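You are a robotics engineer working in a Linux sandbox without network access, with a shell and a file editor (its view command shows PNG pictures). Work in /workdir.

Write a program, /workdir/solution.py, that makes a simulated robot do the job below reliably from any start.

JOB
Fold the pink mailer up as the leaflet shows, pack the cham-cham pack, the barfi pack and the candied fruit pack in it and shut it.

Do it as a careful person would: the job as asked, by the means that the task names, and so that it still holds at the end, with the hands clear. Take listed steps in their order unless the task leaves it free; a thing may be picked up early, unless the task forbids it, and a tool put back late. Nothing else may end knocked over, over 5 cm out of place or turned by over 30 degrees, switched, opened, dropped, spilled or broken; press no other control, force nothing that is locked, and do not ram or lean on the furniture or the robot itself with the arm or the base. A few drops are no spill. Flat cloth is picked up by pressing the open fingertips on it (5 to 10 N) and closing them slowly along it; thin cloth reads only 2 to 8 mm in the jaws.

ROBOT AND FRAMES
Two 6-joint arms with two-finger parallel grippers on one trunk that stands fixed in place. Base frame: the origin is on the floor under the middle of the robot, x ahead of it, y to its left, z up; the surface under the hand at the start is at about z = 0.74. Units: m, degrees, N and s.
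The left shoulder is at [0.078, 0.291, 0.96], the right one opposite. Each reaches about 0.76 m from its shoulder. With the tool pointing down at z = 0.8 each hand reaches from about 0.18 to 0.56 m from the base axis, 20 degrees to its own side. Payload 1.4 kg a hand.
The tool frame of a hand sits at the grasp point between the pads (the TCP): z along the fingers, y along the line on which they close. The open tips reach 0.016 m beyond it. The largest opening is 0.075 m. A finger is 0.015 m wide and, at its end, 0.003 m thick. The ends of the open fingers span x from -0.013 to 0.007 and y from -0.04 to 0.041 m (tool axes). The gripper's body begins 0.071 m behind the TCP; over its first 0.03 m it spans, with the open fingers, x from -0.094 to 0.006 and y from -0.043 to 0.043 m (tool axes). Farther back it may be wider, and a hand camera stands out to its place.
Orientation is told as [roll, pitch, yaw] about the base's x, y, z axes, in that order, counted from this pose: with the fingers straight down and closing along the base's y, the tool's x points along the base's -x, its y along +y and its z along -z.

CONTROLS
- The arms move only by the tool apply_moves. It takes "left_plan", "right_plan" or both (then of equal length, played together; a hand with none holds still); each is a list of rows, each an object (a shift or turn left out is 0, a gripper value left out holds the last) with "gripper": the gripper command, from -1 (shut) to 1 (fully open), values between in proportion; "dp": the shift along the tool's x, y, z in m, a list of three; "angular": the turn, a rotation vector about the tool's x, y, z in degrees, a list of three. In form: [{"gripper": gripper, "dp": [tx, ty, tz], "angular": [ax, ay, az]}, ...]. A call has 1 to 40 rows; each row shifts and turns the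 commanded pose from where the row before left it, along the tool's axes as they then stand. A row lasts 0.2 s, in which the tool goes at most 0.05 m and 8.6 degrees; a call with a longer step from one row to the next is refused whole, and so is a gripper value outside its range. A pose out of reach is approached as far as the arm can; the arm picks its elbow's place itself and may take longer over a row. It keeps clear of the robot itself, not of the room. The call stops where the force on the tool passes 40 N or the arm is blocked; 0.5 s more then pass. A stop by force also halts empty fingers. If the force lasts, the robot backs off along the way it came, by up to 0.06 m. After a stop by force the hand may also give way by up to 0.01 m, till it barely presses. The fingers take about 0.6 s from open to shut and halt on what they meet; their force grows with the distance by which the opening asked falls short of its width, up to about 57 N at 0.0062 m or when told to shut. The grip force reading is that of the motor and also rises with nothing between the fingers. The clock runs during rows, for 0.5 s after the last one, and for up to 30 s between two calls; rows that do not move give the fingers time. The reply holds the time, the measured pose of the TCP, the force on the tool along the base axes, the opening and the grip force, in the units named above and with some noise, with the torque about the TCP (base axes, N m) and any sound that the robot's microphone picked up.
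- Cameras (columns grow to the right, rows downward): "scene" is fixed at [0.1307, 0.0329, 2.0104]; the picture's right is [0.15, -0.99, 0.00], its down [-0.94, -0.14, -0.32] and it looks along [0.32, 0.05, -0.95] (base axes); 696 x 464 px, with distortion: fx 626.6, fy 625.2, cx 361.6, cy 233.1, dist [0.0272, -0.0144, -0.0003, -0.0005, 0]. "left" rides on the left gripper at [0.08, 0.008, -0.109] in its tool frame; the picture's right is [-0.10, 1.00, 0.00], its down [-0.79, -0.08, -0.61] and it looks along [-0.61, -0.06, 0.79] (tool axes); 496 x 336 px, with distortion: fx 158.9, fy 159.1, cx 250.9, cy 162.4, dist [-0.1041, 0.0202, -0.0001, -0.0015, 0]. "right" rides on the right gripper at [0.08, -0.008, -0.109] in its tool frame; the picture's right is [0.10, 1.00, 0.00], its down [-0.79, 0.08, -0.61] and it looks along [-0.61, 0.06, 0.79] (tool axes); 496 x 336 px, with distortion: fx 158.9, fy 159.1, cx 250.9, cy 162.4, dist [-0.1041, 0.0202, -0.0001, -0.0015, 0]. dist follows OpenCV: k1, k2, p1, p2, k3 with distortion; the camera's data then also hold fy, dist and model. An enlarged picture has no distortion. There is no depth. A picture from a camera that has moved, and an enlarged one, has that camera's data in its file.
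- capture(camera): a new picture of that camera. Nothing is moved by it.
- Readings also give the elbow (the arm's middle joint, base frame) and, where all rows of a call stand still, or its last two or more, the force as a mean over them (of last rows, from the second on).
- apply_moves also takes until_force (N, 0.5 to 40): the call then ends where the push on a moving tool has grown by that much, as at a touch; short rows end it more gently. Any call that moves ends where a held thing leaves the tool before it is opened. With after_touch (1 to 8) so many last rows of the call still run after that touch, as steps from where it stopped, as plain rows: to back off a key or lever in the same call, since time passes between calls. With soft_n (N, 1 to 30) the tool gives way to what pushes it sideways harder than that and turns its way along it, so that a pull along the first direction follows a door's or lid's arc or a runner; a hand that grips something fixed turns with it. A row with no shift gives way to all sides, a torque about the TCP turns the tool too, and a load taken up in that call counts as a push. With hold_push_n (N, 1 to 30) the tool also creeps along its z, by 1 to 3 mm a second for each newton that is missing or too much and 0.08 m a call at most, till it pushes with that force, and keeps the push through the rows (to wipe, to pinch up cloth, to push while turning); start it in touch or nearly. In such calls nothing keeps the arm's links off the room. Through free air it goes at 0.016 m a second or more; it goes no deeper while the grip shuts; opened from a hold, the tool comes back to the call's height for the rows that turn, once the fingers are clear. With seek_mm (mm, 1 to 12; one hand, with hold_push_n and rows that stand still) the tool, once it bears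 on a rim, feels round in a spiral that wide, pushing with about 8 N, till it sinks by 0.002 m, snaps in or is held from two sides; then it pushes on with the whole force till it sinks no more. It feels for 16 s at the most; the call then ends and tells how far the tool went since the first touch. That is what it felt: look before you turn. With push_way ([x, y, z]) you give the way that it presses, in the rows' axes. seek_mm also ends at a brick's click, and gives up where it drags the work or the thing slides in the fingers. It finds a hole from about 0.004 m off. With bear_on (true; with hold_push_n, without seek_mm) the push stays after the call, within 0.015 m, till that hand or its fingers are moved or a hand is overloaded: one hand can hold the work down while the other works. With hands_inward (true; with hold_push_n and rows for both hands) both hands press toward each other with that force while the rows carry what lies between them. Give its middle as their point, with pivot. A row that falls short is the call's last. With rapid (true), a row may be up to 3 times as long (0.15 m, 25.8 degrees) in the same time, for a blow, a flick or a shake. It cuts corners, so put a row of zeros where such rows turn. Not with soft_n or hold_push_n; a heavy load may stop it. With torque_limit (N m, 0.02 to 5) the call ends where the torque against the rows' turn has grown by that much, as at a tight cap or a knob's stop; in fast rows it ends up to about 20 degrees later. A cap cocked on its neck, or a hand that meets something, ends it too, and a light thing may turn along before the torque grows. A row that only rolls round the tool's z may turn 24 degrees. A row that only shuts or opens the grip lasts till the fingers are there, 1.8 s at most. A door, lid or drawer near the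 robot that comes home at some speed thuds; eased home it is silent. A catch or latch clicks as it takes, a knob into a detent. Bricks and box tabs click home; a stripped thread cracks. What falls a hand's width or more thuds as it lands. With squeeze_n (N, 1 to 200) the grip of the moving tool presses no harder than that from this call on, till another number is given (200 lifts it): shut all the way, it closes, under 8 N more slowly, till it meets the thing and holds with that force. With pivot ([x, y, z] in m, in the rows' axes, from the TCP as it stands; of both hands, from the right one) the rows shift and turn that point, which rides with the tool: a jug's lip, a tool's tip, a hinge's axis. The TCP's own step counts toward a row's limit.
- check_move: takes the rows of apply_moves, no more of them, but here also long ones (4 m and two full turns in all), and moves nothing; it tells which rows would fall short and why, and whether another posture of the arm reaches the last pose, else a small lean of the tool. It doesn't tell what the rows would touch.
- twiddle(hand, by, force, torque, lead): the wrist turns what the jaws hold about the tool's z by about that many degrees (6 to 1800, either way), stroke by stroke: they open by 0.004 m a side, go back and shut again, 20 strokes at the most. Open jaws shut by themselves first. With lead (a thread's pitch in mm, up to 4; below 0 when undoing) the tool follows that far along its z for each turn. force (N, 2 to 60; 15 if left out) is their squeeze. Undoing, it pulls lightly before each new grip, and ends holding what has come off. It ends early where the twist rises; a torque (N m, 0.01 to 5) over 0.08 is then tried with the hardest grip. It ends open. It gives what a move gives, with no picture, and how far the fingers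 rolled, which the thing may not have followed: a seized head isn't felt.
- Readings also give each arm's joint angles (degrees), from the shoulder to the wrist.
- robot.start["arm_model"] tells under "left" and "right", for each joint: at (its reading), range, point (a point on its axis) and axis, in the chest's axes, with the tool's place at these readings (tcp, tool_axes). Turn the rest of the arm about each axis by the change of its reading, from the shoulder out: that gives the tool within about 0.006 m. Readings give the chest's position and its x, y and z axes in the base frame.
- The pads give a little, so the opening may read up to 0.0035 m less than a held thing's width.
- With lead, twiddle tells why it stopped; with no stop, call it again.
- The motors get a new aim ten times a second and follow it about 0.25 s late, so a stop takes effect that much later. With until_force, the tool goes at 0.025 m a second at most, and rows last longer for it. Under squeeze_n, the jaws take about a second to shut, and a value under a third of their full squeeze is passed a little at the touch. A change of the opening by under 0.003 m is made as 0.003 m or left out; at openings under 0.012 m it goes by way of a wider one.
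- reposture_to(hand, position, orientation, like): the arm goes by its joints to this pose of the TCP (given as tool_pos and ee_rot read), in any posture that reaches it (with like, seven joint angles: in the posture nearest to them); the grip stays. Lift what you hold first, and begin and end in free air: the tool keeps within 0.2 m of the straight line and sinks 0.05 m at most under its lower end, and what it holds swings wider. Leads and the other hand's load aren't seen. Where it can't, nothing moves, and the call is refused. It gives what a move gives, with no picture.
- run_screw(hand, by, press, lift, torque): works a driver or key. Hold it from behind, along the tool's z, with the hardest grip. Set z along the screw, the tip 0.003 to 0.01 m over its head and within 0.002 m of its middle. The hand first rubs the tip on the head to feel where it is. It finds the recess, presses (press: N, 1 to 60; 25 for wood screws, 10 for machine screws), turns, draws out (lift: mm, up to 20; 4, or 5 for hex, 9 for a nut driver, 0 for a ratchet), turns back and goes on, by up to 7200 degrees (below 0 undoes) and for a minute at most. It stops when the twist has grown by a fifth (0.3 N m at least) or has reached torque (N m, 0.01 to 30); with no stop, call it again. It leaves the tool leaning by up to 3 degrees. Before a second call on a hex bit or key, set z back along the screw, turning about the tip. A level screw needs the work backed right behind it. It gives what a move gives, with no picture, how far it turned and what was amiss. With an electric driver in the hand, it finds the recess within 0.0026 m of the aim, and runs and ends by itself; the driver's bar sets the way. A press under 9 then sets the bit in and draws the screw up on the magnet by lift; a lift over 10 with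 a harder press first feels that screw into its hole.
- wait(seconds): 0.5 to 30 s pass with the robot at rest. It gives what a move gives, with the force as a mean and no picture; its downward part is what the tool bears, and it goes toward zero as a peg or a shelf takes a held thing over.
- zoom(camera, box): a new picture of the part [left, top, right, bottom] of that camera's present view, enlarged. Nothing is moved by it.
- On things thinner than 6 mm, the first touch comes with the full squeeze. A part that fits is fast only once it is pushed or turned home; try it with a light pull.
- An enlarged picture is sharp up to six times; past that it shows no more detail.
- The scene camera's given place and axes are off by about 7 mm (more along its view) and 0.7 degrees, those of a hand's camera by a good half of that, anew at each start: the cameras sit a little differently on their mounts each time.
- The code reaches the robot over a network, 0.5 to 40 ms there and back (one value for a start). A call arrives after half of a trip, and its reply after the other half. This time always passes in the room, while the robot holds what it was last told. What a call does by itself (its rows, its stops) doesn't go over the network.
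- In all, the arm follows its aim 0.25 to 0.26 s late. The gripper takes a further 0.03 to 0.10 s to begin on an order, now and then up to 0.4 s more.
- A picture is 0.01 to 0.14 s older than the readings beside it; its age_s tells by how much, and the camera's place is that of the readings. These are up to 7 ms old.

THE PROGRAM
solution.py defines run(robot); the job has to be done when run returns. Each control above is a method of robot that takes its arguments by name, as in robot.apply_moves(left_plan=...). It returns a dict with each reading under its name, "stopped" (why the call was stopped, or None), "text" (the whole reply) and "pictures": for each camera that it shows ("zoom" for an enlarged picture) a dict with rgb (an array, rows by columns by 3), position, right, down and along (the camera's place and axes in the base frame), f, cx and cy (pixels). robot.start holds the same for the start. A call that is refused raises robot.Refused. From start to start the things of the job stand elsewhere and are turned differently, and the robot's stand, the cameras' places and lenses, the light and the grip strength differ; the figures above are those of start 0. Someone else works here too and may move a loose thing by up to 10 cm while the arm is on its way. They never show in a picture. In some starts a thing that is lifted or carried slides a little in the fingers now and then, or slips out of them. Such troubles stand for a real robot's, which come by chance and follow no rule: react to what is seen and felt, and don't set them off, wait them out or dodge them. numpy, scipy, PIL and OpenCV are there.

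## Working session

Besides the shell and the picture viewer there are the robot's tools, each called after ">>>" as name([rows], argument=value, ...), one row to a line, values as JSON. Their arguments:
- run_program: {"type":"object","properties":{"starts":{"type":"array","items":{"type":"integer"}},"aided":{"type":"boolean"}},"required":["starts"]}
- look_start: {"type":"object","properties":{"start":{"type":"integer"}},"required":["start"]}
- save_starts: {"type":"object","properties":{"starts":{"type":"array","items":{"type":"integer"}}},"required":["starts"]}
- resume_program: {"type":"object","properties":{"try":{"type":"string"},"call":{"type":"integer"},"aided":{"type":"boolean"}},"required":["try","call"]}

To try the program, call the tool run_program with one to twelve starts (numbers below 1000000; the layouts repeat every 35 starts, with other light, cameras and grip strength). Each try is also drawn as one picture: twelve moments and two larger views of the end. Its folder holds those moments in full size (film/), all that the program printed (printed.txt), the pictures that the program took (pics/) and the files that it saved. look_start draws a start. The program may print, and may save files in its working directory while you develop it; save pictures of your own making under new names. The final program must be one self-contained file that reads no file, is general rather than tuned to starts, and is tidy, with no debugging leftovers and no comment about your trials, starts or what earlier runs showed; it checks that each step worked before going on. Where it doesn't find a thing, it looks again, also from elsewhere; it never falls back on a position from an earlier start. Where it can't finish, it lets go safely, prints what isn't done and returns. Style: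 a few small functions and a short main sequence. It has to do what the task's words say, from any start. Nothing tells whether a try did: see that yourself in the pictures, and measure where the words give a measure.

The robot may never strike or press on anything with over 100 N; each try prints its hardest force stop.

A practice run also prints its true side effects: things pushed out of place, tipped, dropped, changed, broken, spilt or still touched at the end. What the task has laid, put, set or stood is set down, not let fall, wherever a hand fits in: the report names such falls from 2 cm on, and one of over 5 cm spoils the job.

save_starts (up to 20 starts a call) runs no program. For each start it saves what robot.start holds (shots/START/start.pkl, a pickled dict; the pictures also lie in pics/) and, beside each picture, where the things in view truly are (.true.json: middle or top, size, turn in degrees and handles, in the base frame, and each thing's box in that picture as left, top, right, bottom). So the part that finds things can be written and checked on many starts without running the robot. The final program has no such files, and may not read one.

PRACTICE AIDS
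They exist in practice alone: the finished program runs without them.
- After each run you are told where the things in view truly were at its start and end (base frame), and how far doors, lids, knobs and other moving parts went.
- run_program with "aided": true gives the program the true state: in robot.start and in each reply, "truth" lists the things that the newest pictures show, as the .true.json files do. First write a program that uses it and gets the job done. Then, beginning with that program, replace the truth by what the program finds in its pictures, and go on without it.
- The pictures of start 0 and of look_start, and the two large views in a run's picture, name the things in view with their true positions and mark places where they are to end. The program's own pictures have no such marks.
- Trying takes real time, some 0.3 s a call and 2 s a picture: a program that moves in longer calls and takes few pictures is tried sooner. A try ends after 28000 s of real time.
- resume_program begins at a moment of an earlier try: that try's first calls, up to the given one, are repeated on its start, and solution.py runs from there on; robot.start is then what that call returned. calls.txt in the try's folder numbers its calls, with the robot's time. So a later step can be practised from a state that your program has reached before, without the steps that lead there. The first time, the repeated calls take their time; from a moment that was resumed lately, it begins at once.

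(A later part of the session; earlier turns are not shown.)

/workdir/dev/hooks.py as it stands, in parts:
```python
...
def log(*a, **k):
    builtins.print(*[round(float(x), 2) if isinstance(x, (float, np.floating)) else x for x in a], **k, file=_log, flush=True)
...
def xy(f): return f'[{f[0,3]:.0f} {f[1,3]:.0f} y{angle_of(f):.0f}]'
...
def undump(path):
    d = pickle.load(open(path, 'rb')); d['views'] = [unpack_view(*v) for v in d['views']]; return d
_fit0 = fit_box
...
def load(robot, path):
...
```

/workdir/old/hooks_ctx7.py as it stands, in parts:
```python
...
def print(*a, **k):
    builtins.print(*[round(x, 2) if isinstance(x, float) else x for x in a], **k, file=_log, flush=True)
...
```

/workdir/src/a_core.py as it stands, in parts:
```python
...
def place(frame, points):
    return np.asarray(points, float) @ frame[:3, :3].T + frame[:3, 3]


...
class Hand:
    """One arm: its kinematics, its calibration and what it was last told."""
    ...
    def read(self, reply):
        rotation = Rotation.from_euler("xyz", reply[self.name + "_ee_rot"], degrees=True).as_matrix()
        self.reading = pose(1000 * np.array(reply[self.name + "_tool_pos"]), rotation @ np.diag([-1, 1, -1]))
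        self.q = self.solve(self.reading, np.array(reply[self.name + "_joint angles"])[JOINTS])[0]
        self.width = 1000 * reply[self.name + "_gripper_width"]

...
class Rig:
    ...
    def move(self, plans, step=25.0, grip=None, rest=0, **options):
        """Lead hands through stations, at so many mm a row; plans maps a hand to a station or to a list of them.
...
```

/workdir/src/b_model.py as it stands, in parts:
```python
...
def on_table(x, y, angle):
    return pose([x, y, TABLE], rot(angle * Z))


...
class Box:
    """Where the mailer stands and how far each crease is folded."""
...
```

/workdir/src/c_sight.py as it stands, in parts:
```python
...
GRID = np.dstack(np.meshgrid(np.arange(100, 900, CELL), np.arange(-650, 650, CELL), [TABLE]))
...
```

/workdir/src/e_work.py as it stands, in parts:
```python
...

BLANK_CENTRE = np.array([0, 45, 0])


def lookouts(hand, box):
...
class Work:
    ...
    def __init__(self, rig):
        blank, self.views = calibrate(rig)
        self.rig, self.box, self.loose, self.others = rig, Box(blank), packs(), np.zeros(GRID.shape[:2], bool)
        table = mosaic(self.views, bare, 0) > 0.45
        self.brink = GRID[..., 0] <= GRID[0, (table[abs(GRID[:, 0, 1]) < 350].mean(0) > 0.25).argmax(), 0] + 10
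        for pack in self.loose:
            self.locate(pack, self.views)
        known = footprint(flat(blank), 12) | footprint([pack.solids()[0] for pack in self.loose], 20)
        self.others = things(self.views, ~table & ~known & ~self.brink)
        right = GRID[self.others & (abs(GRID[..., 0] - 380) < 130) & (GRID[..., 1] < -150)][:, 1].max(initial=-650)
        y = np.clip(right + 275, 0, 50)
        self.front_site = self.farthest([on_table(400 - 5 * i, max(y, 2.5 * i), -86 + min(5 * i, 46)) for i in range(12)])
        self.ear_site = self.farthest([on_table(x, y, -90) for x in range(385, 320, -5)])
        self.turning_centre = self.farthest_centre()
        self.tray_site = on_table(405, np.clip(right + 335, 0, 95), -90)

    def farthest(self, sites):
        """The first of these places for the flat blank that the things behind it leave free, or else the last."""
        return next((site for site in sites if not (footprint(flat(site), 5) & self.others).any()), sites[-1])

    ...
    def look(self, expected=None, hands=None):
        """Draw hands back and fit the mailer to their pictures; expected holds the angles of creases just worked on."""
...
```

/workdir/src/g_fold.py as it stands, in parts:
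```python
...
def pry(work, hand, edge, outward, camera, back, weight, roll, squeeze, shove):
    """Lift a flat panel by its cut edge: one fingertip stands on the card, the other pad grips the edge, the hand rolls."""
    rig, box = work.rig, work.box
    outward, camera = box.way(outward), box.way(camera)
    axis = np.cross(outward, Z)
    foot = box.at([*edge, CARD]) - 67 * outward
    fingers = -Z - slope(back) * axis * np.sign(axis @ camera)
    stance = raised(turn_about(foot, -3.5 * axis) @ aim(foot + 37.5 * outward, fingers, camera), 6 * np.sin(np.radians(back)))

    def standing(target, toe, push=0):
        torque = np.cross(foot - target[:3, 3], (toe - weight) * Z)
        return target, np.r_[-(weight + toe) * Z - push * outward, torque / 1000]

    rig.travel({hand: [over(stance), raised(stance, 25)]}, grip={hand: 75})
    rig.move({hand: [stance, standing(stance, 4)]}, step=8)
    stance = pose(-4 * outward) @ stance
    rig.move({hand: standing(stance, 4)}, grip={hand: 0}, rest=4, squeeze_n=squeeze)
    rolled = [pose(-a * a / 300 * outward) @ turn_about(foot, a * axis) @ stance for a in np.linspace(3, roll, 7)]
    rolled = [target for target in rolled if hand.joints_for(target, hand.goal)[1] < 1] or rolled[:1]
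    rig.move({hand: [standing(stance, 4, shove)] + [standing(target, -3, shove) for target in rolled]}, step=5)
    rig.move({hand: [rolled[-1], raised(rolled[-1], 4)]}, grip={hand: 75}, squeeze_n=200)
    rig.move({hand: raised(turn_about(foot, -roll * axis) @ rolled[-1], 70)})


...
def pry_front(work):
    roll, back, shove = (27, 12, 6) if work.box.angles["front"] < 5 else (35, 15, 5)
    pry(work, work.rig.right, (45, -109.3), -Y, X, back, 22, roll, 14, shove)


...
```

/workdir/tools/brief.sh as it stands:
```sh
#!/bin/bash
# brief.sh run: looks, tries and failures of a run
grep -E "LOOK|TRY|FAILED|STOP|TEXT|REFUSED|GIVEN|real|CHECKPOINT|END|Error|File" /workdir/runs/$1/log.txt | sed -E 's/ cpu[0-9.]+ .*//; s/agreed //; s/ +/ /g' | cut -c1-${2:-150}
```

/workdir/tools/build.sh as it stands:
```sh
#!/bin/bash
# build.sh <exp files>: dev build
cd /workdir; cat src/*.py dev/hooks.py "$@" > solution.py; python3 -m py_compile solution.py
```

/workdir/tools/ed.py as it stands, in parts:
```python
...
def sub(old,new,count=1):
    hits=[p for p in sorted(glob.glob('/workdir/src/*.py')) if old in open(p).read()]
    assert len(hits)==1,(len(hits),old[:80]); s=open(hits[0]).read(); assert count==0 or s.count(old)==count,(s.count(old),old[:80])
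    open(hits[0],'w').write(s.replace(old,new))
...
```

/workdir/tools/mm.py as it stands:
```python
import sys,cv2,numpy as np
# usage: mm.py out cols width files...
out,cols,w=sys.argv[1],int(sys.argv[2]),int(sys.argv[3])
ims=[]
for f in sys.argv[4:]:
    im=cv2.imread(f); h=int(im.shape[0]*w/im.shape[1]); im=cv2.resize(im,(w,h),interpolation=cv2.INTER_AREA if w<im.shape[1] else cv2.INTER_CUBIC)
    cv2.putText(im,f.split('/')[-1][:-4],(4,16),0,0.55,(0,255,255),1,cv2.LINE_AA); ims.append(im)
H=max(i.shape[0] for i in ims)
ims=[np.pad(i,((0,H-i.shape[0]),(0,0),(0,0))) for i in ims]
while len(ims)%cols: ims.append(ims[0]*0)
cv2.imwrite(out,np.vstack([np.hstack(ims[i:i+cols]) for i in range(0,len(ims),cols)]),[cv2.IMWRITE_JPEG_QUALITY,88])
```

```bash
cd /workdir; for r in runs/06[89]_*; do echo -n "$(basename $r) "; grep -A12 -E "^TRY pry" $r/log.txt | grep LOOK | grep -oE " (F|[rl]be)[0-9]+/[0-9]+" | tr -d '\n'; echo; done; tools/brief.sh 069_start10 130 | sed -n 1,60p
```

```text
068_start0  F8/8 F18/17 rbe10/12 lbe10/12
068_start1  F4/9 F8/15 F16/22 rbe12/13 lbe10/12
068_start10  F8/7 F17/16 rbe10/12 lbe10/12
068_start19  F9/11 F19/20 rbe8/12 lbe10/13
068_start21  F12/10 F20/19 rbe10/11 lbe11/12
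068_start27  F10/11 F20/20 rbe10/12 lbe11/12
068_start28  F6/9 F14/19 rbe10/12 lbe9/13
068_start31  F8/10 F17/20 rbe6/6 lbe10/13
068_start7  F6/9 F14/16 rbe10/12 lbe6/7
068_start9  F7/10 F12/13 F19/20 rbe10/11 lbe10/11
069_start0  F8/9 F16/17 rbe10/12 lbe10/12
069_start10  F9/9 F17/18 rbe11/11 lbe10/12
069_start11  F8/10 F16/16 rbe10/10 lbe10/13
069_start12  F6/10 F16/19 rbe10/12 lbe8/11
069_start13  F0/0 F0/0 F0/0 F0/0 F0/0 F0/0 F0/0 F0/0
069_start15  F5/10 F12/17 F18/22 rbe10/13 lbe10/12
069_start27  F11/11 F20/20 rbe10/11 lbe10/13
069_start28  F6/9 F13/19 rbe10/12 lbe10/12
069_start29  F10/11 F19/20 rbe10/12 lbe10/13
069_start3  F6/10 F16/20 rbe10/12 lbe11/12
069_start32  F5/9 F14/18 rbe10/11 lbe10/12
069_start7  F8/11 F13/16 rbe10/12 lbe10/11
CHECKPOINT make_room call 32 t 34.7 cpu7
TRY set_aside cham-cham pack [565 -245 y34]
TRY set_aside candied fruit pack [370 -260 y94]
CHECKPOINT fold_front call 52 t 77.5 cpu8
LOOK #55 0.97 [362 69 y-30] moved [ 0. 2. -0.2] err [ 0. 2. -0.5]
TRY drag
LOOK #63 0.99 [411 -8 y-53] moved [-8.5 10. 5. ] err [ 3.2 3.2 -0.4]
TRY drag
LOOK #70 0.98 [401 -6 y-80] moved [6. 0.8 6.1] err [ 1.7 3.8 -0.5]
TRY pry_front
LOOK #79 0.98 [401 -8 y-80] moved [ 1.5 -0.8 0. ] err [ 3.1 2. -0.5] F9/9
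TRY pry_front
LOOK #88 0.98 [420 1 y-80] moved [-5. 20.2 -0.5] err [ 2.1 2.5 -0.6] F17/18
TRY push_front
LOOK #98 0.98 [420 2 y-81] moved [-1. 0.5 -0.2] err [ 1.1 3. -0.9] F82/83
CHECKPOINT fold_ears call 98 t 195.3 cpu11
TRY carry [385 0 y-90]
LOOK #107 0.97 [386 0 y-90] moved [0. 1.5 0.1] err [ 1.7 2.5 -0.3]
TRY pry right (133.5, 74)
LOOK #116 0.98 [386 1 y-90] moved [-1.5 -0.2 0. ] err [ 0.3 2.3 -0.7] rbe11/11
TRY push_back_ear 1
LOOK #126 0.98 [387 2 y-90] moved [ 0. 0.5 -0.1] err [ 0.3 2.8 -0.8] rbe94/95
TRY pry left (-133.5, 74)
LOOK #135 0.98 [386 -1 y-90] moved [ 2.5 -0.2 0. ] err [ 0.7 2.5 -0.4] lbe10/12
TRY push_back_ear -1
LOOK #145 0.98 [386 -0 y-90] moved [-0.5 -0.2 0. ] err [ 0.2 2.2 -0.4] lbe97/98
TRY turn_front_ear 1
LOOK #157 0.98 [387 -1 y-90] moved [0.3 1. 0.4] err [ 0.5 3.2 -0.4] rfe94/93
TRY turn_front_ear -1
LOOK #169 0.98 [390 0 y-91] moved [-0.7 3. -1.6] err [-0.2 3.2 -0.6] lfe94/92
CHECKPOINT fold_right_side call 169 t 390.5 cpu15
TRY raise_back
LOOK #188 0.97 [403 23 y-90] moved [3. 1.5 0.2] err [ 0. 1.5 -0.8] B88/87
 TEXT 205 heard: click
LOOK #212 0.96 [402 24 y-88] moved [-1.2 -0.8 1.5] err [ 0.8 1.7 -0.5] B88/87 ro90/90
CHECKPOINT fold_left_side call 215 t 485.0 cpu16
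 STOP 226 stopped in row 2 (left hand): the held thing left the tool; the commanded pose is now the measured one
 TEXT 231 heard: click
 TEXT 235 right hand out of reach, approached as far as the arm can: row 7 (row 7: the arm would meet the other arm; short by 0.01
 TEXT 236 right hand out of reach, approached as far as the arm can: row 1 (row 1: the arm would meet the other arm; short by 0.02
LOOK #239 0.97 [404 26 y-88] moved [-1.8 2. 0.4] err [-1. 2.8 -0.1] ro89/90 lo90/90
LOOK #245 0.97 [403 27 y-88] moved [-0.7 -1.3 -0.6] err [-1.7 1.5 -0.7]
CHECKPOINT pack_all call 245 t 545.5 cpu17
TRY put_in cham-cham pack
LOOK #257 0.76 [401 25 y-90] moved [ 2. -2. -1.] err [ 0.3 2.5 -1. ]
LOOK #260 0.70 [403 25 y-89] moved [ 2. -0. -0.4] err [ 0.3 4.5 -0.4]
TRY put_in barfi pack
LOOK #272 0.70 [401 25 y-89] moved [-0.3 -2. 0. ] err [-0. 2.5 -0.4]
LOOK #275 0.63 [403 25 y-89] moved [-0.3 0. 0. ] err [ 0. 4.5 -0.4]
TRY put_in candied fruit pack
LOOK #287 0.80 [401 26 y-89] moved [-1. -1.5 0. ] err [-1. 3. -0.4]
LOOK #290 0.76 [403 26 y-89] moved [-0.5 -0. 0. ] err [-0.5 4.5 -0.4]
CHECKPOINT fold_wings call 290 t 637.0 cpu20
TRY crease_wings
LOOK #307 0.80 [462 -12 y-89] moved [ 2.2 0.2 -0.1] err [ 0. 0.9 -0.2] rw98/94 lw94/92 L0/-1
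LOOK #310 0.79 [466 -12 y-90] moved [ 2.5 3.8 -1. ] err [ 0.3 4.4 -1.1] rw96/94 lw92/92 L0/-0
CHECKPOINT fold_flap call 310 t 691.4 cpu22
TRY crease_flap
LOOK #322 0.76 [466 -9 y-87] moved [-1. 4. 2.1] err [-1.2 2.7 1.6] T58/52 L0/1
LOOK #325 0.77 [468 -10 y-89] moved [-0.2 6. 0. ] err [-0.4 4.7 -0.5] T57/52 L0/1
```

```bash
cd /workdir; cat tools/ed.py; python3 - <<'E'
import sys; sys.path.insert(0,'tools')
from ed import *
sub('''    rig.move({hand: standing(stance, 4)}, grip={hand: 0}, rest=4, squeeze_n=squeeze)
    rolled''','''    for toe in (4, 0, -3, -6):
        rig.move({hand: standing(stance, toe)}, grip={hand: 0}, rest=4, squeeze_n=squeeze)
        if hand.width < 69:
            break
    rolled''')
sub('''[standing(stance, 4, shove)] + [standing(target, -3, shove) for target in rolled]''','''[standing(stance, toe, shove)] + [standing(target, -3, shove) for target in rolled]''')
E
cat > dev/x1.py <<'E'
RESUME, UNTIL = ('069_start13','fold_front'), None
E
tools/build.sh dev/x1.py; grep CHECKPOINT runs/069_start13/log.txt
```

```text
import glob,re
def sub(old,new,count=1):
    hits=[p for p in sorted(glob.glob('/workdir/src/*.py')) if old in open(p).read()]
    assert len(hits)==1,(len(hits),old[:80]); s=open(hits[0]).read(); assert count==0 or s.count(old)==count,(s.count(old),old[:80])
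    open(hits[0],'w').write(s.replace(old,new))
def func(name,new):
    """replace a top-level function or a method (name with leading spaces)"""
    ind=name[:len(name)-len(name.lstrip())]; pat=re.compile(r'^'+ind+'def '+name.strip()+r'\(.*?(?=\n+^(?:'+(ind+r'\S|' if ind else '')+r'\S)|\n*\Z)',re.S|re.M)
    hits=[p for p in sorted(glob.glob('/workdir/src/*.py')) if pat.search(open(p).read())]
    assert len(hits)==1,(len(hits),name); s=open(hits[0]).read(); assert len(pat.findall(s))==1,name
    s=pat.sub(lambda m:new.strip('\n') if new.strip() else '@@GONE@@',s).replace('@@GONE@@\n\n\n','').replace('@@GONE@@\n\n','')
    open(hits[0],'w').write(s)
CHECKPOINT make_room call 32 t 33.7 cpu6
CHECKPOINT fold_front call 56 t 80.3 cpu8
```

>>> resume_program(try="069_start13", call=56, aided=true)

```text
start 13: the program ran to its end; ended at 725 s after 265 calls; force stops 0; side effects: none; picture: runs/070_start13/film.png
truly, at the start (base frame, m): pink mailer middle [0.423, 0.055, 0.741], turned -125.0 degrees; cham-cham pack middle [0.435, -0.224, 0.752], turned 95.0 degrees; pink mailer inside top [0.427, 0.053, 0.743], turned -125.0 degrees; barfi pack middle [0.468, 0.427, 0.75], turned -160.0 degrees; candied fruit pack middle [0.665, -0.216, 0.75], turned 4.0 degrees; pink mailer left front ear middle [0.421, 0.189, 0.741], turned to -0.0 degrees (shut 90.0, open 0.0); pink mailer front wall middle [0.358, 0.102, 0.741], turned to 0.0 degrees (shut 90.0, open 0.0); pink mailer left outer wall middle [0.491, 0.151, 0.741], turned to -0.0 degrees (shut 90.0, open 0.0); pink mailer left wall top middle [0.51, 0.178, 0.741], turned to -0.0 degrees (shut 90.0, open 0.0); press spindle middle [0.398, -0.492, 0.786], turned 90.0 degrees; steel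 leg sleeve middle [0.372, -0.437, 0.773], turned -90.0 degrees; pink mailer left inner wall middle [0.528, 0.203, 0.741], turned to -0.0 degrees (shut 90.0, open 0.0); pink mailer right front ear middle [0.297, 0.013, 0.741], turned to -0.0 degrees (shut 90.0, open 0.0); steel leg sleeve middle [0.372, -0.382, 0.773], turned -90.0 degrees; brass pillar sleeve middle [0.424, -0.437, 0.789], turned -90.0 degrees; brass pillar sleeve middle [0.424, -0.382, 0.789], turned -90.0 degrees
truly, at the end (base frame, m): pink mailer middle [0.465, -0.018, 0.741], turned -91.0 degrees; brass pillar sleeve middle [0.424, -0.327, 0.789], turned -90.0 degrees; steel leg sleeve middle [0.372, -0.327, 0.773], turned -90.0 degrees; pink mailer left wall top middle [0.467, 0.067, 0.799], turned to 93.6 degrees (shut 90.0, open 0.0); pink mailer right wall top middle [0.463, -0.103, 0.799], turned to 91.9 degrees (shut 90.0, open 0.0); brass pillar sleeve middle [0.424, -0.382, 0.789], turned -90.0 degrees; pink mailer left outer wall middle [0.467, 0.071, 0.771], turned to 89.5 degrees (shut 90.0, open 0.0); pink mailer left lid wing middle [0.468, 0.059, 0.776], turned to 91.2 degrees (shut 90.0, open 0.0); pink mailer right outer wall middle [0.463, -0.106, 0.771], turned to 89.5 degrees (shut 90.0, open 0.0); pink mailer left inner wall middle [0.467, 0.064, 0.771], turned to 85.6 degrees (shut 90.0, open 0.0); pink mailer right lid wing middle [0.464, -0.094, 0.776], turned to 93.5 degrees (shut 90.0, open 0.0); pink mailer right inner wall middle [0.463, -0.099, 0.771], turned to 87.4 degrees (shut 90.0, open 0.0); steel leg sleeve middle [0.372, -0.382, 0.773], turned -90.0 degrees; brass pillar sleeve middle [0.424, -0.437, 0.789], turned -90.0 degrees; pink mailer lid middle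 [0.465, -0.018, 0.797], turned to 91.4 degrees (shut 90.0, open 0.0); peg board middle [0.398, -0.407, 0.754], turned -90.0 degrees
truly, parts that move: pink mailer left front ear turns from 90 (shut) to 0 (open) degrees: -0 at the start, -19.6 to 153.4 on the way, 89.4 at the end; pink mailer front wall turns from 90 (shut) to 0 (open) degrees: 0 at the start, 0 to 143.4 on the way, 89.1 at the end; pink mailer left outer wall turns from 90 (shut) to 0 (open) degrees: -0 at the start, -0 to 90 on the way, 89.5 at the end; pink mailer left wall top turns from 90 (shut) to 0 (open) degrees: -0 at the start, -0 to 98 on the way, 93.6 at the end; pink mailer left inner wall turns from 90 (shut) to 0 (open) degrees: -0 at the start, -0 to 110.6 on the way, 85.6 at the end; pink mailer right front ear turns from 90 (shut) to 0 (open) degrees: -0 at the start, -19.6 to 155.3 on the way, 89.4 at the end; pink mailer right lid wing turns from 90 (shut) to 0 (open) degrees: 0 at the start, -0.4 to 171 on the way, 93.5 at the end; pink mailer right back ear turns from 90 (shut) to 0 (open) degrees: 0 at the start, 0 to 163.1 on the way, 89.5 at the end
```

```bash
cd /workdir; grep -A10 "TRY pry" runs/070_start13/log.txt | cut -c1-150 | grep -v look: | head -50; tools/brief.sh 069_start0 170 | sed -n 1,200p | awk 'NR<22 || /pack_all/{f=1} NR==22{f=0} f'
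```

```text
TRY pry_front
#67 t108 pry:1296 r[45 -79 27] e[-2 -1 0] r0 w74.9 | [399 12 y-89] 
#68 t112 pry:1297 r[49 -83 1] e[3 -5 -1] r2 w74.6 | [399 12 y-89] 
#69 t114 pry:1300 r[51 -78 0] e[4 -7 -2] r2 w67.8 | [396 12 y-90] 
#70 t117 pry:1305 r[47 -69 17] e[0 -3 0] r1 w64.3 | [397 12 y-90] F31
#71 t119 pry:1306 r[46 -70 23] e[-1 -3 2] r2 w74.9 | [398 12 y-90] F10
#72 t121 pry:1307 r[46 -68 74] e[-1 2 1] r0 w74.9 | [398 12 y-90] F10
LOOK #75 agreed 0.98 [399 11 y-90] moved [-1.  -1.5 -0.1] err [0.7 1.6 0.1] F8/10 cpu0.3  cham[ 516. -288.  752.]y-175 barf[458. 438. 750.]y-160 cand[
TRY pry_front
#76 t127 pry:1296 r[46 -82 28] e[0 -4 1] r0 w74.9 | [398 12 y-90] F10
#77 t130 pry:1297 r[54 -86 -5] e[8 -8 -7] r2 w74.9 | [398 12 y-90] F10
#78 t132 pry:1300 r[51 -82 -3] e[5 -8 -6] r3 w71.0 | [398 12 y-90] F10
#79 t134 pry:1300 r[50 -81 0] e[4 -7 -2] r2 w70.7 | [398 12 y-90] F10
#80 t135 pry:1300 r[49 -80 0] e[3 -7 -2] r2 w70.7 | [397 12 y-90] F10
#81 t137 pry:1300 r[49 -80 1] e[3 -7 -1] r2 w70.7 | [397 12 y-90] F10
#82 t141 pry:1305 r[46 -69 20] e[0 -5 -2] r1 w58.2 | [398 12 y-90] F45
#83 t143 pry:1306 r[46 -77 29] e[0 -10 3] r3 w74.9 | [400 12 y-89] F18
#84 t145 pry:1307 r[43 -72 77] e[-2 1 2] r1 w74.9 | [400 12 y-89] F18
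--
TRY pry right (133.5, 74)
#98 t186 pry:1296 r[103 73 26] e[-1 -3 0] r0 w74.9 | [401 11 y-89] F85 rfe-7 lfe-7
#99 t189 pry:1297 r[108 71 -1] e[3 -5 -3] r2 w74.9 | [401 11 y-89] F85 rfe-7 lfe-7
#100 t190 pry:1300 r[103 72 0] e[4 -4 -1] r2 w66.6 | [402 9 y-89] F84 rfe-7 lfe-7
#101 t193 pry:1305 r[98 72 15] e[3 -4 -2] r2 w55.7 | [401 11 y-89] F84 rfe-7 rbe33 lfe-7
#102 t196 pry:1306 r[97 76 24] e[1 0 3] r1 w74.6 | [401 12 y-89] F84 rfe-7 rbe12 lfe-7
#103 t197 pry:1307 r[99 75 73] e[0 -1 0] r0 w74.6 | [401 12 y-89] F84 rfe-7 rbe12 lfe-7
LOOK #106 agreed 0.98 [402 12 y-89] moved [-1.  -0.5  0. ] err [0.5 1.6 0. ] rbe10/12 cpu0.2  cham[ 516. -288.  752.]y-175 barf[458. 438. 750.]y-160 c
TRY push_back_ear 1
#107 t206 push_over:1329 r[133 76 43] e[0 -2 -2] r1 w25.9 l[-30 83 28] e[2 -5 -1] r1 w0.0 | [401 12 y-89] F84 rfe-7 rbe12 lfe-7
--
TRY pry left (-133.5, 74)
#117 t238 pry:1296 l[-100 72 25] e[3 -4 -1] r0 w74.6 | [401 12 y-89] F84 rfe-7 rbe97 lfe-7
#118 t241 pry:1297 l[-104 68 -2] e[-2 -8 -4] r2 w74.2 | [401 12 y-89] F84 rfe-7 rbe97 lfe-7
#119 t243 pry:1300 l[-100 68 -2] e[-3 -8 -3] r2 w67.5 | [401 14 y-89] F84 rfe-7 rbe97 lfe-7
#120 t247 pry:1305 l[-92 70 11] e[2 -5 -5] r1 w39.4 | [401 11 y-89] F84 rfe-7 rbe97 lfe-7 lbe13
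#121 t249 pry:1306 l[-105 73 25] e[-9 -3 4] r3 w74.9 | [401 9 y-89] F84 rfe-7 rbe97 lfe-7 lbe13
#122 t250 pry:1307 l[-101 74 74] e[0 -2 1] r0 w74.9 | [401 8 y-89] F84 rfe-7 rbe97 lfe-7 lbe13
LOOK #125 agreed 0.98 [402 7 y-90] moved [ 3.7 -0.5 -0.1] err [ 1.2  1.1 -0.1] lbe10/13 cpu0.3  cham[ 516. -288.  752.]y-175 barf[458. 438. 750.]y-160
TRY push_back_ear -1
#126 t259 push_over:1329 l[-131 75 44] e[0 -3 -1] r0 w25.9 r[32 84 27] e[-2 -3 -2] r1 w0.0 | [401 8 y-89] F84 rfe-7 rbe97 lfe-7 lbe13
CHECKPOINT make_room call 32 t 36.0 cpu6
TRY pull candied fruit pack right
LOOK #39 0.98 [467 49 y37] moved [ 0.5 -2. -0.1] err [ 0.5 -2. -0. ]
TRY pull candied fruit pack right
LOOK #47 0.98 [467 49 y37] moved [0.5 0. 0.2] err [ 1. -2. 0.2]
TRY set_aside candied fruit pack [550 -275 y-12]
FAILED set_aside Failed there is no room to grip the candied fruit pack
TRY set_aside candied fruit pack [550 -275 y-12]
FAILED set_aside Failed there is no room to grip the candied fruit pack
TRY set_aside candied fruit pack [550 -260 y77]
FAILED set_aside Failed there is no room to grip the candied fruit pack
TRY set_aside cham-cham pack [550 -260 y34]
CHECKPOINT fold_front call 88 t 136.7 cpu15
LOOK #91 0.98 [466 51 y37] moved [0.5 2. 0. ] err [1.5 0. 0.2]
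TRY drag
LOOK #99 0.98 [466 -35 y6] moved [24.3 8. 10. ] err [ 2.3 -1.9 0.3]
TRY drag
LOOK #106 0.98 [441 -46 y-25] moved [28.8 5. 15.4] err [ 3. -1.1 0.4]
TRY drag
LOOK #113 0.98 [414 -30 y-54] moved [9.5 1.3 1.5] err [2.1 1.4 0.3]
TRY drag
CHECKPOINT pack_all call 298 t 648.6 cpu26
TRY put_in cham-cham pack
LOOK #310 0.76 [397 20 y-87] moved [ 0.7 -5. -0.5] err [1.2 0.9 0. ]
LOOK #313 0.71 [398 19 y-87] moved [ 1.5 -4. -0.5] err [2. 1.9 0. ]
TRY put_in barfi pack
 STOP 319 stopped in row 10 (left hand): the held thing left the tool; the commanded pose is now the measured one
FAILED put_in Failed the barfi pack is not in the jaws
LOOK #327 0.77 [397 22 y-86] moved [-2.7 -1. 0.5] err [-0.8 0.9 0.5]
LOOK #330 0.71 [398 22 y-86] moved [-2.5 -0. 0.5] err [-0.5 1.9 0.5]
TRY put_in barfi pack
LOOK #346 0.72 [396 22 y-87] moved [-0.5 -1.8 -0.6] err [-1. 0.1 -0.1]
LOOK #349 0.64 [397 22 y-87] moved [-0.3 -0.5 -0.5] err [-0.8 1.4 0. ]
TRY pull candied fruit pack right
LOOK #356 0.15 [490 15 y-41] moved [12. 92. 46.2] err [31.6 63. 51.5]
LOOK #359 0.24 [480 49 y-96] moved [-22. 84. -9.] err [-1.5 51.9 -3.7]
FAILED pull Failed the mailer does not look as it should
TRY set_aside candied fruit pack [550 -200 y-21]
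TRY put_in candied fruit pack
LOOK #389 0.19 [516 127 y-41] moved [-82. 28. 55.] err [-47.8 44. 95.4]
LOOK #392 0.35 [504 130 y-92] moved [-82.8 15.2 3.5] err [-40.1 33.8 43.9]
GIVEN UP 392 the mailer does not look as it should | run:1868 > pack_all:1214 > perform:921 > look:886
real 1039.68 cpu 43.65
```

```bash
cd /workdir; ls runs/069_start13/look_0[5-7]*; sed -n 36,44p runs/069_start13/log.txt | cut -c1-200; cat > dev/x1.py <<'E'
def run(robot):
    work = load(robot, '069_start13/ck_fold_front.pkl'); rig = work.rig
    d = undump('/workdir/runs/069_start13/look_066.pkl')
    work.box = _fit0(d['views'], Box(d['frame'], d['angles']), [], work.others | work.brink)[0]
    log(xy(work.box.frame))
    for h in rig.hands:
        h.read(robot.start); h.goal = h.q; h.command = h.reading
    spy = rig.robot
    class Fake:
        n = 0; Refused = robot.Refused
        def __getattr__(s, name): return getattr(spy, name)
        def apply_moves(s, **k):
            if 'squeeze_n' in k: rig.robot = spy; return spy.apply_moves(**k)
            return dict(robot.start, stopped=None, text='')
    rig.robot = Fake(); keep = Hand.resync; Hand.resync = lambda h: None
    pry_front(work); Hand.resync = keep
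    work.look({'front': 9})
E
tools/build.sh dev/x1.py
```

```text
runs/069_start13/look_059.pkl
runs/069_start13/look_066.pkl
runs/069_start13/look_075.pkl
TRY drag
#60 t90 slide:972 l[-134 15 25] e[3 0 0] r0 w0.0 r[110 79 25] e[0 -1 1] r0 w0.0 | [421 66 y-124] 
#61 t91 slide:973 l[-135 13 5] e[3 -2 0] r1 w0.0 r[111 80 4] e[1 0 0] r0 w0.0 | [421 66 y-124] 
#62 t99 slide:974 l[-123 -1 6] e[-1 -9 1] r2 w0.0 r[117 100 5] e[-2 10 0] r2 w0.0 | [399 11 y-90] 
#63 t101 slide:976 l[-122 7 56] e[0 0 1] r0 w0.0 r[119 95 56] e[0 3 1] r1 w0.0 | [399 11 y-90] 
#64 t105 look:880 l[-162 36 232] e[-1 1 2] r0 w0.0 r[179 39 233] e[1 3 3] r1 w0.0 | [399 11 y-90] 
LOOK #66 agreed 0.98 [401 10 y-90] moved [-10.    2.   -4.1] err [0.9 2.6 0. ] cpu0.3  cham[ 516. -288.  752.]y-175 barf[458. 438. 750.]y-160 cand[ 544. -215.  750.]y4
TRY pry_front
#67 t109 pry:1296 r[44 -78 27] e[-2 -1 0] r0 w74.9 | [399 11 y-90] 
```

>>> resume_program(try="069_start13", call=68, aided=true)

```text
start 13: the program ran to its end; ended at 128 s after 10 calls; force stops 0; side effects: none; picture: runs/071_start13/film.png
truly, at the start (base frame, m): pink mailer middle [0.423, 0.055, 0.741], turned -125.0 degrees; cham-cham pack middle [0.435, -0.224, 0.752], turned 95.0 degrees; pink mailer inside top [0.427, 0.053, 0.743], turned -125.0 degrees; barfi pack middle [0.468, 0.427, 0.75], turned -160.0 degrees; candied fruit pack middle [0.665, -0.216, 0.75], turned 4.0 degrees; pink mailer left front ear middle [0.421, 0.189, 0.741], turned to -0.0 degrees (shut 90.0, open 0.0); pink mailer front wall middle [0.358, 0.102, 0.741], turned to 0.0 degrees (shut 90.0, open 0.0); pink mailer left outer wall middle [0.491, 0.151, 0.741], turned to -0.0 degrees (shut 90.0, open 0.0); pink mailer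 left wall top middle [0.51, 0.178, 0.741], turned to -0.0 degrees (shut 90.0, open 0.0); press spindle middle [0.398, -0.492, 0.786], turned 90.0 degrees; steel leg sleeve middle [0.372, -0.437, 0.773], turned -90.0 degrees; pink mailer left inner wall middle [0.528, 0.203, 0.741], turned to -0.0 degrees (shut 90.0, open 0.0); pink mailer right front ear middle [0.297, 0.013, 0.741], turned to -0.0 degrees (shut 90.0, open 0.0); steel leg sleeve middle [0.372, -0.382, 0.773], turned -90.0 degrees; brass pillar sleeve middle [0.424, -0.437, 0.789], turned -90.0 degrees; brass pillar sleeve middle [0.424, -0.382, 0.789], turned -90.0 degrees
truly, at the end (base frame, m): pink mailer middle [0.399, 0.001, 0.742], turned -92.0 degrees; cham-cham pack middle [0.509, -0.301, 0.752], turned -175.0 degrees; pink mailer inside top [0.403, 0.001, 0.743], turned -92.0 degrees; barfi pack middle [0.468, 0.427, 0.75], turned -160.0 degrees; candied fruit pack middle [0.539, -0.228, 0.75], turned 4.0 degrees; pink mailer right inner wall middle [0.394, -0.18, 0.742], turned to -0.0 degrees (shut 90.0, open 0.0); pink mailer right wall top middle [0.395, -0.148, 0.742], turned to 0.0 degrees (shut 90.0, open 0.0); pink mailer left inner wall middle [0.404, 0.183, 0.742], turned to -0.0 degrees (shut 90.0, open 0.0); pink mailer left wall top middle [0.404, 0.151, 0.742], turned to 0.1 degrees (shut 90.0, open 0.0); pink mailer right outer wall middle [0.396, -0.116, 0.742], turned to 0.0 degrees (shut 90.0, open 0.0); pink mailer left outer wall middle [0.403, 0.119, 0.742], turned to 0.0 degrees (shut 90.0, open 0.0); pink mailer right back ear middle [0.475, -0.108, 0.742], turned to 0.0 degrees (shut 90.0, open 0.0); pink mailer left back ear middle [0.481, 0.106, 0.742], turned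 to 0.0 degrees (shut 90.0, open 0.0); pink mailer right front ear middle [0.317, -0.104, 0.742], turned to 0.0 degrees (shut 90.0, open 0.0); pink mailer left front ear middle [0.323, 0.111, 0.742], turned to 0.0 degrees (shut 90.0, open 0.0); pink mailer right lid wing middle [0.556, -0.101, 0.742], turned to 0.0 degrees (shut 90.0, open 0.0)
truly, parts that move: pink mailer left front ear turns from 90 (shut) to 0 (open) degrees: -0 at the start, -0 to -0 on the way, 0 at the end; pink mailer front wall turns from 90 (shut) to 0 (open) degrees: 0 at the start, 0 to 0 on the way, 0 at the end; pink mailer left outer wall turns from 90 (shut) to 0 (open) degrees: -0 at the start, -0 to -0 on the way, 0 at the end; pink mailer left wall top turns from 90 (shut) to 0 (open) degrees: -0 at the start, -0 to 0.1 on the way, 0.1 at the end; pink mailer left inner wall turns from 90 (shut) to 0 (open) degrees: -0 at the start, -0 to -0 on the way, -0 at the end; pink mailer right front ear turns from 90 (shut) to 0 (open) degrees: -0 at the start, -0 to -0 on the way, 0 at the end; pink mailer right lid wing turns from 90 (shut) to 0 (open) degrees: 0 at the start, 0 to 0 on the way, 0 at the end; pink mailer right back ear turns from 90 (shut) to 0 (open) degrees: 0 at the start, 0 to 0 on the way, 0 at the end
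```

```bash
cd /workdir; cut -c1-170 runs/071_start13/log.txt; ls runs/071_start13 runs/071_start13/film; tail -12 runs/071_start13/calls.txt | cut -c1-200
```

```text
[401 10 y-90]
#56 t112 pry:1296 r[52 -82 -3] e[6 -5 -30] r2 w74.9 | [399 11 y-90] 
#56 t112 pry:1297 r[52 -82 -3] e[6 -5 -5] r2 w74.9 | [399 11 y-90] 
#57 t114 pry:1300 r[50 -79 -2] e[4 -7 -3] r2 w74.2 | [398 11 y-90] 
#58 t116 pry:1300 r[49 -78 0] e[3 -6 -2] r2 w74.2 | [398 11 y-90] 
#59 t118 pry:1300 r[49 -78 0] e[3 -7 -1] r2 w73.9 | [398 11 y-90] 
#60 t119 pry:1300 r[49 -79 1] e[3 -7 -1] r2 w73.9 | [398 11 y-90] 
#61 t122 pry:1305 r[46 -58 11] e[0 10 -6] r3 w43.8 | [399 11 y-90] 
#62 t125 pry:1306 r[44 -70 24] e[-2 -3 2] r1 w74.6 | [399 11 y-90] 
#63 t126 pry:1307 r[42 -72 76] e[-4 -2 3] r1 w74.6 | [399 11 y-90] 
#64 t128 look:880 l[-169 38 237] e[0 2 7] r1 w0.0 r[166 36 234] e[-5 -3 4] r1 w0.0 | [399 11 y-90] 
LOOK #66 agreed 0.98 [401 11 y-90] moved [-0.5  0.  -0.2] err [0.4 2.6 0.1] F0/0 cpu0.3  cham[ 516. -288.  752.]y-175 barf[458. 438. 750.]y-160 cand[ 544. -215.  750.]y4
runs/071_start13:
calls.txt
film
film.png
log.txt
look_066.pkl
pics
printed.txt
solution.py

runs/071_start13/film:
00_80s.png
01_90s.png
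02_90s.png
03_99s.png
04_105s.png
05_105s.png
06_112s.png
07_112s.png
08_119s.png
09_126s.png
10_126s.png
11_128s.png
67 108.7 s apply_moves
68 112.2 s apply_moves
69 114.1 s apply_moves
70 115.9 s apply_moves
71 117.6 s apply_moves
72 119.3 s apply_moves
73 122.3 s apply_moves
74 124.7 s apply_moves
75 126.0 s apply_moves
76 128.4 s apply_moves
77 128.4 s capture
78 128.4 s capture
```

```bash
cd /workdir; python3 tools/mm.py /tmp/a.png 2 800 runs/071_start13/film/07_112s.png runs/071_start13/film/08_119s.png; python3 -c "
from PIL import Image; print(Image.open('/workdir/runs/071_start13/film/07_112s.png').size)"
```

```text
(640, 400)
```

View /tmp/a.png

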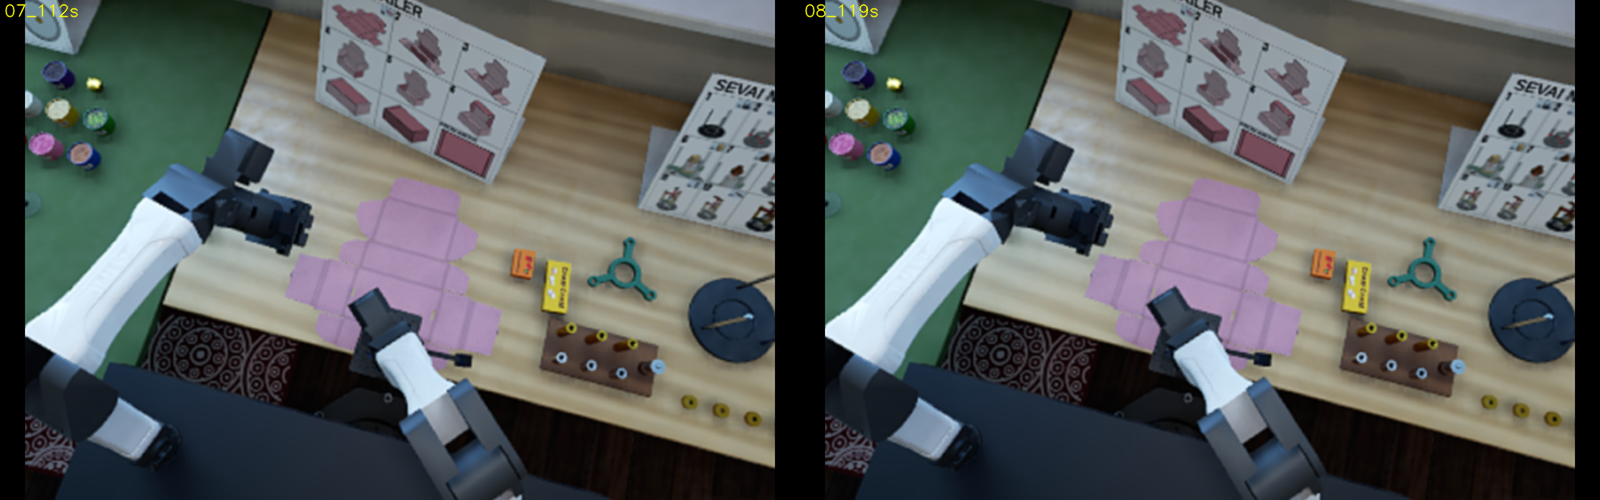

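```bash
cd /workdir; grep -h SITES runs/06[89]_*/log.txt | paste <(ls -d runs/06[89]_* | xargs -n1 basename) - | cut -c1-150; cat tools/sv.py | head -40; ls runs | grep 062
```

```text
068_start0	SITES edge 285.0 front [400 0 y-86] ear [385 0 y-90] tray [405 30 y-90] turn [445.   3.]
068_start1	SITES edge 190.0 front [380 10 y-66] ear [370 0 y-90] tray [405 0 y-90] turn [416.  28.]
068_start10	SITES edge 225.0 front [400 0 y-86] ear [385 0 y-90] tray [405 35 y-90] turn [445.   3.]
068_start19	SITES edge 335.0 front [400 0 y-86] ear [385 0 y-90] tray [405 0 y-90] turn [445.   3.]
068_start21	SITES edge 280.0 front [400 0 y-86] ear [385 0 y-90] tray [405 0 y-90] turn [445.   3.]
068_start27	SITES edge 330.0 front [400 0 y-86] ear [385 0 y-90] tray [405 0 y-90] turn [445.   3.]
068_start28	SITES edge 245.0 front [400 20 y-86] ear [385 20 y-90] tray [405 80 y-90] turn [445.  23.]
068_start31	SITES edge 280.0 front [400 50 y-86] ear [385 50 y-90] tray [405 95 y-90] turn [445.  53.]
068_start7	SITES edge 190.0 front [355 22 y-41] ear [325 0 y-90] tray [405 0 y-90] turn [355.  56.]
068_start9	SITES edge 175.0 front [375 12 y-61] ear [340 0 y-90] tray [405 0 y-90] turn [389.  34.]
069_start0	SITES edge 285.0 front [400 0 y-86] ear [385 0 y-90] tray [405 30 y-90] turn [445.   3.]
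069_start10	SITES edge 225.0 front [400 0 y-86] ear [385 0 y-90] tray [405 30 y-90] turn [445.   3.]
069_start11	SITES edge 180.0 front [345 28 y-40] ear [325 0 y-90] tray [405 0 y-90] turn [339.  62.]
069_start12	SITES edge 270.0 front [400 0 y-86] ear [385 0 y-90] tray [405 0 y-90] turn [445.   3.]
069_start13	SITES edge 280.0 front [400 0 y-86] ear [385 0 y-90] tray [405 45 y-90] turn [445.   3.]
069_start15	SITES edge 185.0 front [360 20 y-46] ear [350 0 y-90] tray [405 0 y-90] turn [387.  51.]
069_start27	SITES edge 330.0 front [400 0 y-86] ear [385 0 y-90] tray [405 0 y-90] turn [445.   3.]
069_start28	SITES edge 245.0 front [400 20 y-86] ear [385 20 y-90] tray [405 80 y-90] turn [445.  23.]
069_start29	SITES edge 335.0 front [400 0 y-86] ear [385 0 y-90] tray [405 30 y-90] turn [445.   3.]
069_start3	SITES edge 230.0 front [400 0 y-86] ear [385 0 y-90] tray [405 0 y-90] turn [445.   3.]
069_start32	SITES edge 170.0 front [395 2 y-81] ear [385 0 y-90] tray [405 0 y-90] turn [429.  10.]
069_start7	SITES edge 190.0 front [355 22 y-41] ear [330 0 y-90] tray [405 0 y-90] turn [355.  56.]
exec(open('/workdir/tools/off.py').read())
S=(0,1,7,9,10,14,15,19,27,28,29,31)
def survey_data(s):
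    d=pickle.load(open(f'/workdir/runs/062_start{s}/survey.pkl','rb')); V=[]
    for l,rgb,f,n,q in d['views']:
        v=View(dict(l,rgb=rgb),n or 'scene',q); v.frame=f; V.append(v)
    d['views']=V; m=d['truth']['pink mailer']
    g={n:balance([v for v in V[:19] if v.name==n],d['B']) for n in('scene','left','right')}
    for v in V: v.gain=g[v.name]
    d['shift']=d['B']@inverse(on_table(m['centre'][0]*1000,m['centre'][1]*1000,m['yaw']))
    d['packs']={n:d['shift']@on_table(t['centre'][0]*1000,t['centre'][1]*1000,t['yaw']) for n,t in d['truth'].items() if 'pack' in n}
    return d
def survey_work(s):
    global calibrate
    d=survey_data(s); n,truth,hs,r,more=pickle.load(open(f'/workdir/runs/062_start{s}/ck_cal.pkl','rb'))
    rig=load_rig(Dummy(),dict(rig=r,hands=hs,n=n,truth=truth,shift=d['shift']))
    calibrate=lambda rig:(d['B'],d['views'][:19])
    return Work(rig),d
062_start0
062_start1
062_start10
062_start14
062_start15
062_start19
062_start27
062_start28
062_start29
062_start31
062_start7
062_start9
```

```bash
cd /workdir; python3 - <<'E'
import sys; sys.path.insert(0,'tools')
from ed import *
sub('''    for toe in (4, 0, -3, -6):
        rig.move({hand: standing(stance, toe)}, grip={hand: 0}, rest=4, squeeze_n=squeeze)
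        if hand.width < 69:
            break
    rolled''','''    rig.move({hand: standing(stance, 4)}, grip={hand: 0}, rest=4, squeeze_n=squeeze)
    rolled''')
sub('''[standing(stance, toe, shove)] +''','''[standing(stance, 4, shove)] +''')
sub('''        self.brink = GRID[..., 0] <= GRID[0, (table[abs(GRID[:, 0, 1]) < 350].mean(0) > 0.25).argmax(), 0] + 10
''','''        edge = GRID[0, (table[abs(GRID[:, 0, 1]) < 350].mean(0) > 0.25).argmax(), 0]
        self.brink = GRID[..., 0] <= edge + 10
''')
sub('''        self.front_site = self.farthest([on_table(400 - 5 * i, max(y, 2.5 * i), -86 + min(5 * i, 46)) for i in range(12)])
''','''        sites = [on_table(400 - d, max(y, d / 2), np.clip(d - 86, -86, -40)) for d in (0, -30, -60, *range(5, 60, 5))]
        self.front_site = self.farthest([site for site in sites if abs(place(site, PRY_SPOT)[0] - edge) > 25])
''')
sub('''BLANK_CENTRE = np.array([0, 45, 0])
''','''BLANK_CENTRE = np.array([0, 45, 0])
PRY_SPOT = np.array([45, -119, 0])  # a fingertip comes down here and must not catch on the table's edge
''')
E
grep -E "PACK|TRY|FAILED" runs/069_start0/log.txt | cut -c1-140 | head -30; cat tools/pw.py
```

```text
PACK #32 cham- agreed 0.72 [557 -168 y94] err [-1.3 -2.7  0.7]
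PACK #32 barfi agreed 0.62 [458 375 y144] err [-2.9  3.2  0.2]
PACK #32 candi agreed 0.76 [712 19 y6] err [-1.2  0.1 -0.3]
TRY pull candied fruit pack right
PACK #40 candi agreed 0.95 [680 -5 y18] err [1.4 2.1 0.7]
TRY pull candied fruit pack right
PACK #48 candi agreed 0.91 [614 -37 y18] err [1.1 1.9 0.2]
TRY set_aside candied fruit pack [550 -275 y-12]
PACK #50 candi agreed 0.77 [613 -32 y132] err [-3.5  2.  24.2]
FAILED set_aside Failed there is no room to grip the candied fruit pack
PACK #58 candi agreed 0.88 [612 -34 y18] err [-1.6  1.1  0.2]
TRY set_aside candied fruit pack [550 -275 y-12]
PACK #60 candi agreed 0.75 [613 -33 y134] err [-3.3  1.7 26.2]
FAILED set_aside Failed there is no room to grip the candied fruit pack
PACK #68 candi agreed 0.77 [613 -33 y17] err [-2.4  2.2 -0.8]
TRY set_aside candied fruit pack [550 -260 y77]
PACK #70 candi agreed 0.75 [612 -32 y136] err [-3.8  1.7 28.2]
FAILED set_aside Failed there is no room to grip the candied fruit pack
PACK #78 candi agreed 0.70 [612 -35 y18] err [-1.1  0.5  0.2]
TRY set_aside cham-cham pack [550 -260 y34]
PACK #80 cham- agreed 0.94 [556 -166 y94] err [ 1.1 -1.1  1.2]
PACK #88 cham- agreed 0.95 [549 -263 y33] err [ 2.5 -2.9  0.2]
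TRY drag
TRY drag
TRY drag
TRY drag
TRY pry_front
TRY pry_front
TRY push_front
TRY carry [385 0 y-90]
# pw.py files...: windows of pack fits with evidence
exec(open('/workdir/tools/off.py').read())
import sys
from PIL import Image
rows=[]
for f in sys.argv[1:]:
    d=undump('/workdir/runs/'+f); p=[p for p in packs() if p.name==d['name']][0]
    col=p.shaded if d['frame'][2,3]>TABLE+1 else p.colour
    fr,a=_fitp0(d['views'],p,d['frame'],col); ims=[]; out=''
    for v in d['views'][:3]:
        x=Window(v,d['frame'][:3,3],100,col,200); m=x.outline(p.solids(fr))
        ev=np.ascontiguousarray(np.uint8(np.dstack([127+127*x.evidence]*3))); cv2.drawContours(ev,cv2.findContours(m,cv2.RETR_LIST,cv2.CHAIN_APPROX_NONE)[0],-1,(0,255,0),1)
        ims+=[np.uint8(np.clip(x.colours,0,255)),ev]
        c=x.colours[(m>0)&(x.evidence>0.3)]
        if len(c)>20: out+=f' {v.name} hsv{np.round(np.median(hsv(c[None]),(1,2))*[1,100,100])} v90 {np.percentile(hsv(c[None])[2],90):.2f}'
    while len(ims)<6: ims.append(ims[0]*0)
    rows.append(np.hstack(ims)); print(f,round(float(a),2),xy(fr),out)
Image.fromarray(np.vstack(rows)).save('/tmp/a.png')
```

```bash
cd /workdir; python3 tools/pw.py 069_start0/pack_048.pkl 069_start0/pack_050.pkl 069_start0/pack_060.pkl 069_start0/pack_080.pkl
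```

```text
069_start0/pack_048.pkl 0.91 [614 -37 y18]  left hsv[22. 61. 68.] v90 0.75 right hsv[22. 60. 70.] v90 0.78 scene hsv[23. 70. 65.] v90 0.72
069_start0/pack_050.pkl 0.77 [613 -32 y132]  right hsv[20. 64. 66.] v90 0.75
069_start0/pack_060.pkl 0.75 [613 -33 y134]  right hsv[20. 65. 65.] v90 0.74
069_start0/pack_080.pkl 0.94 [556 -166 y93]  right hsv[50. 71. 79.] v90 0.87
```

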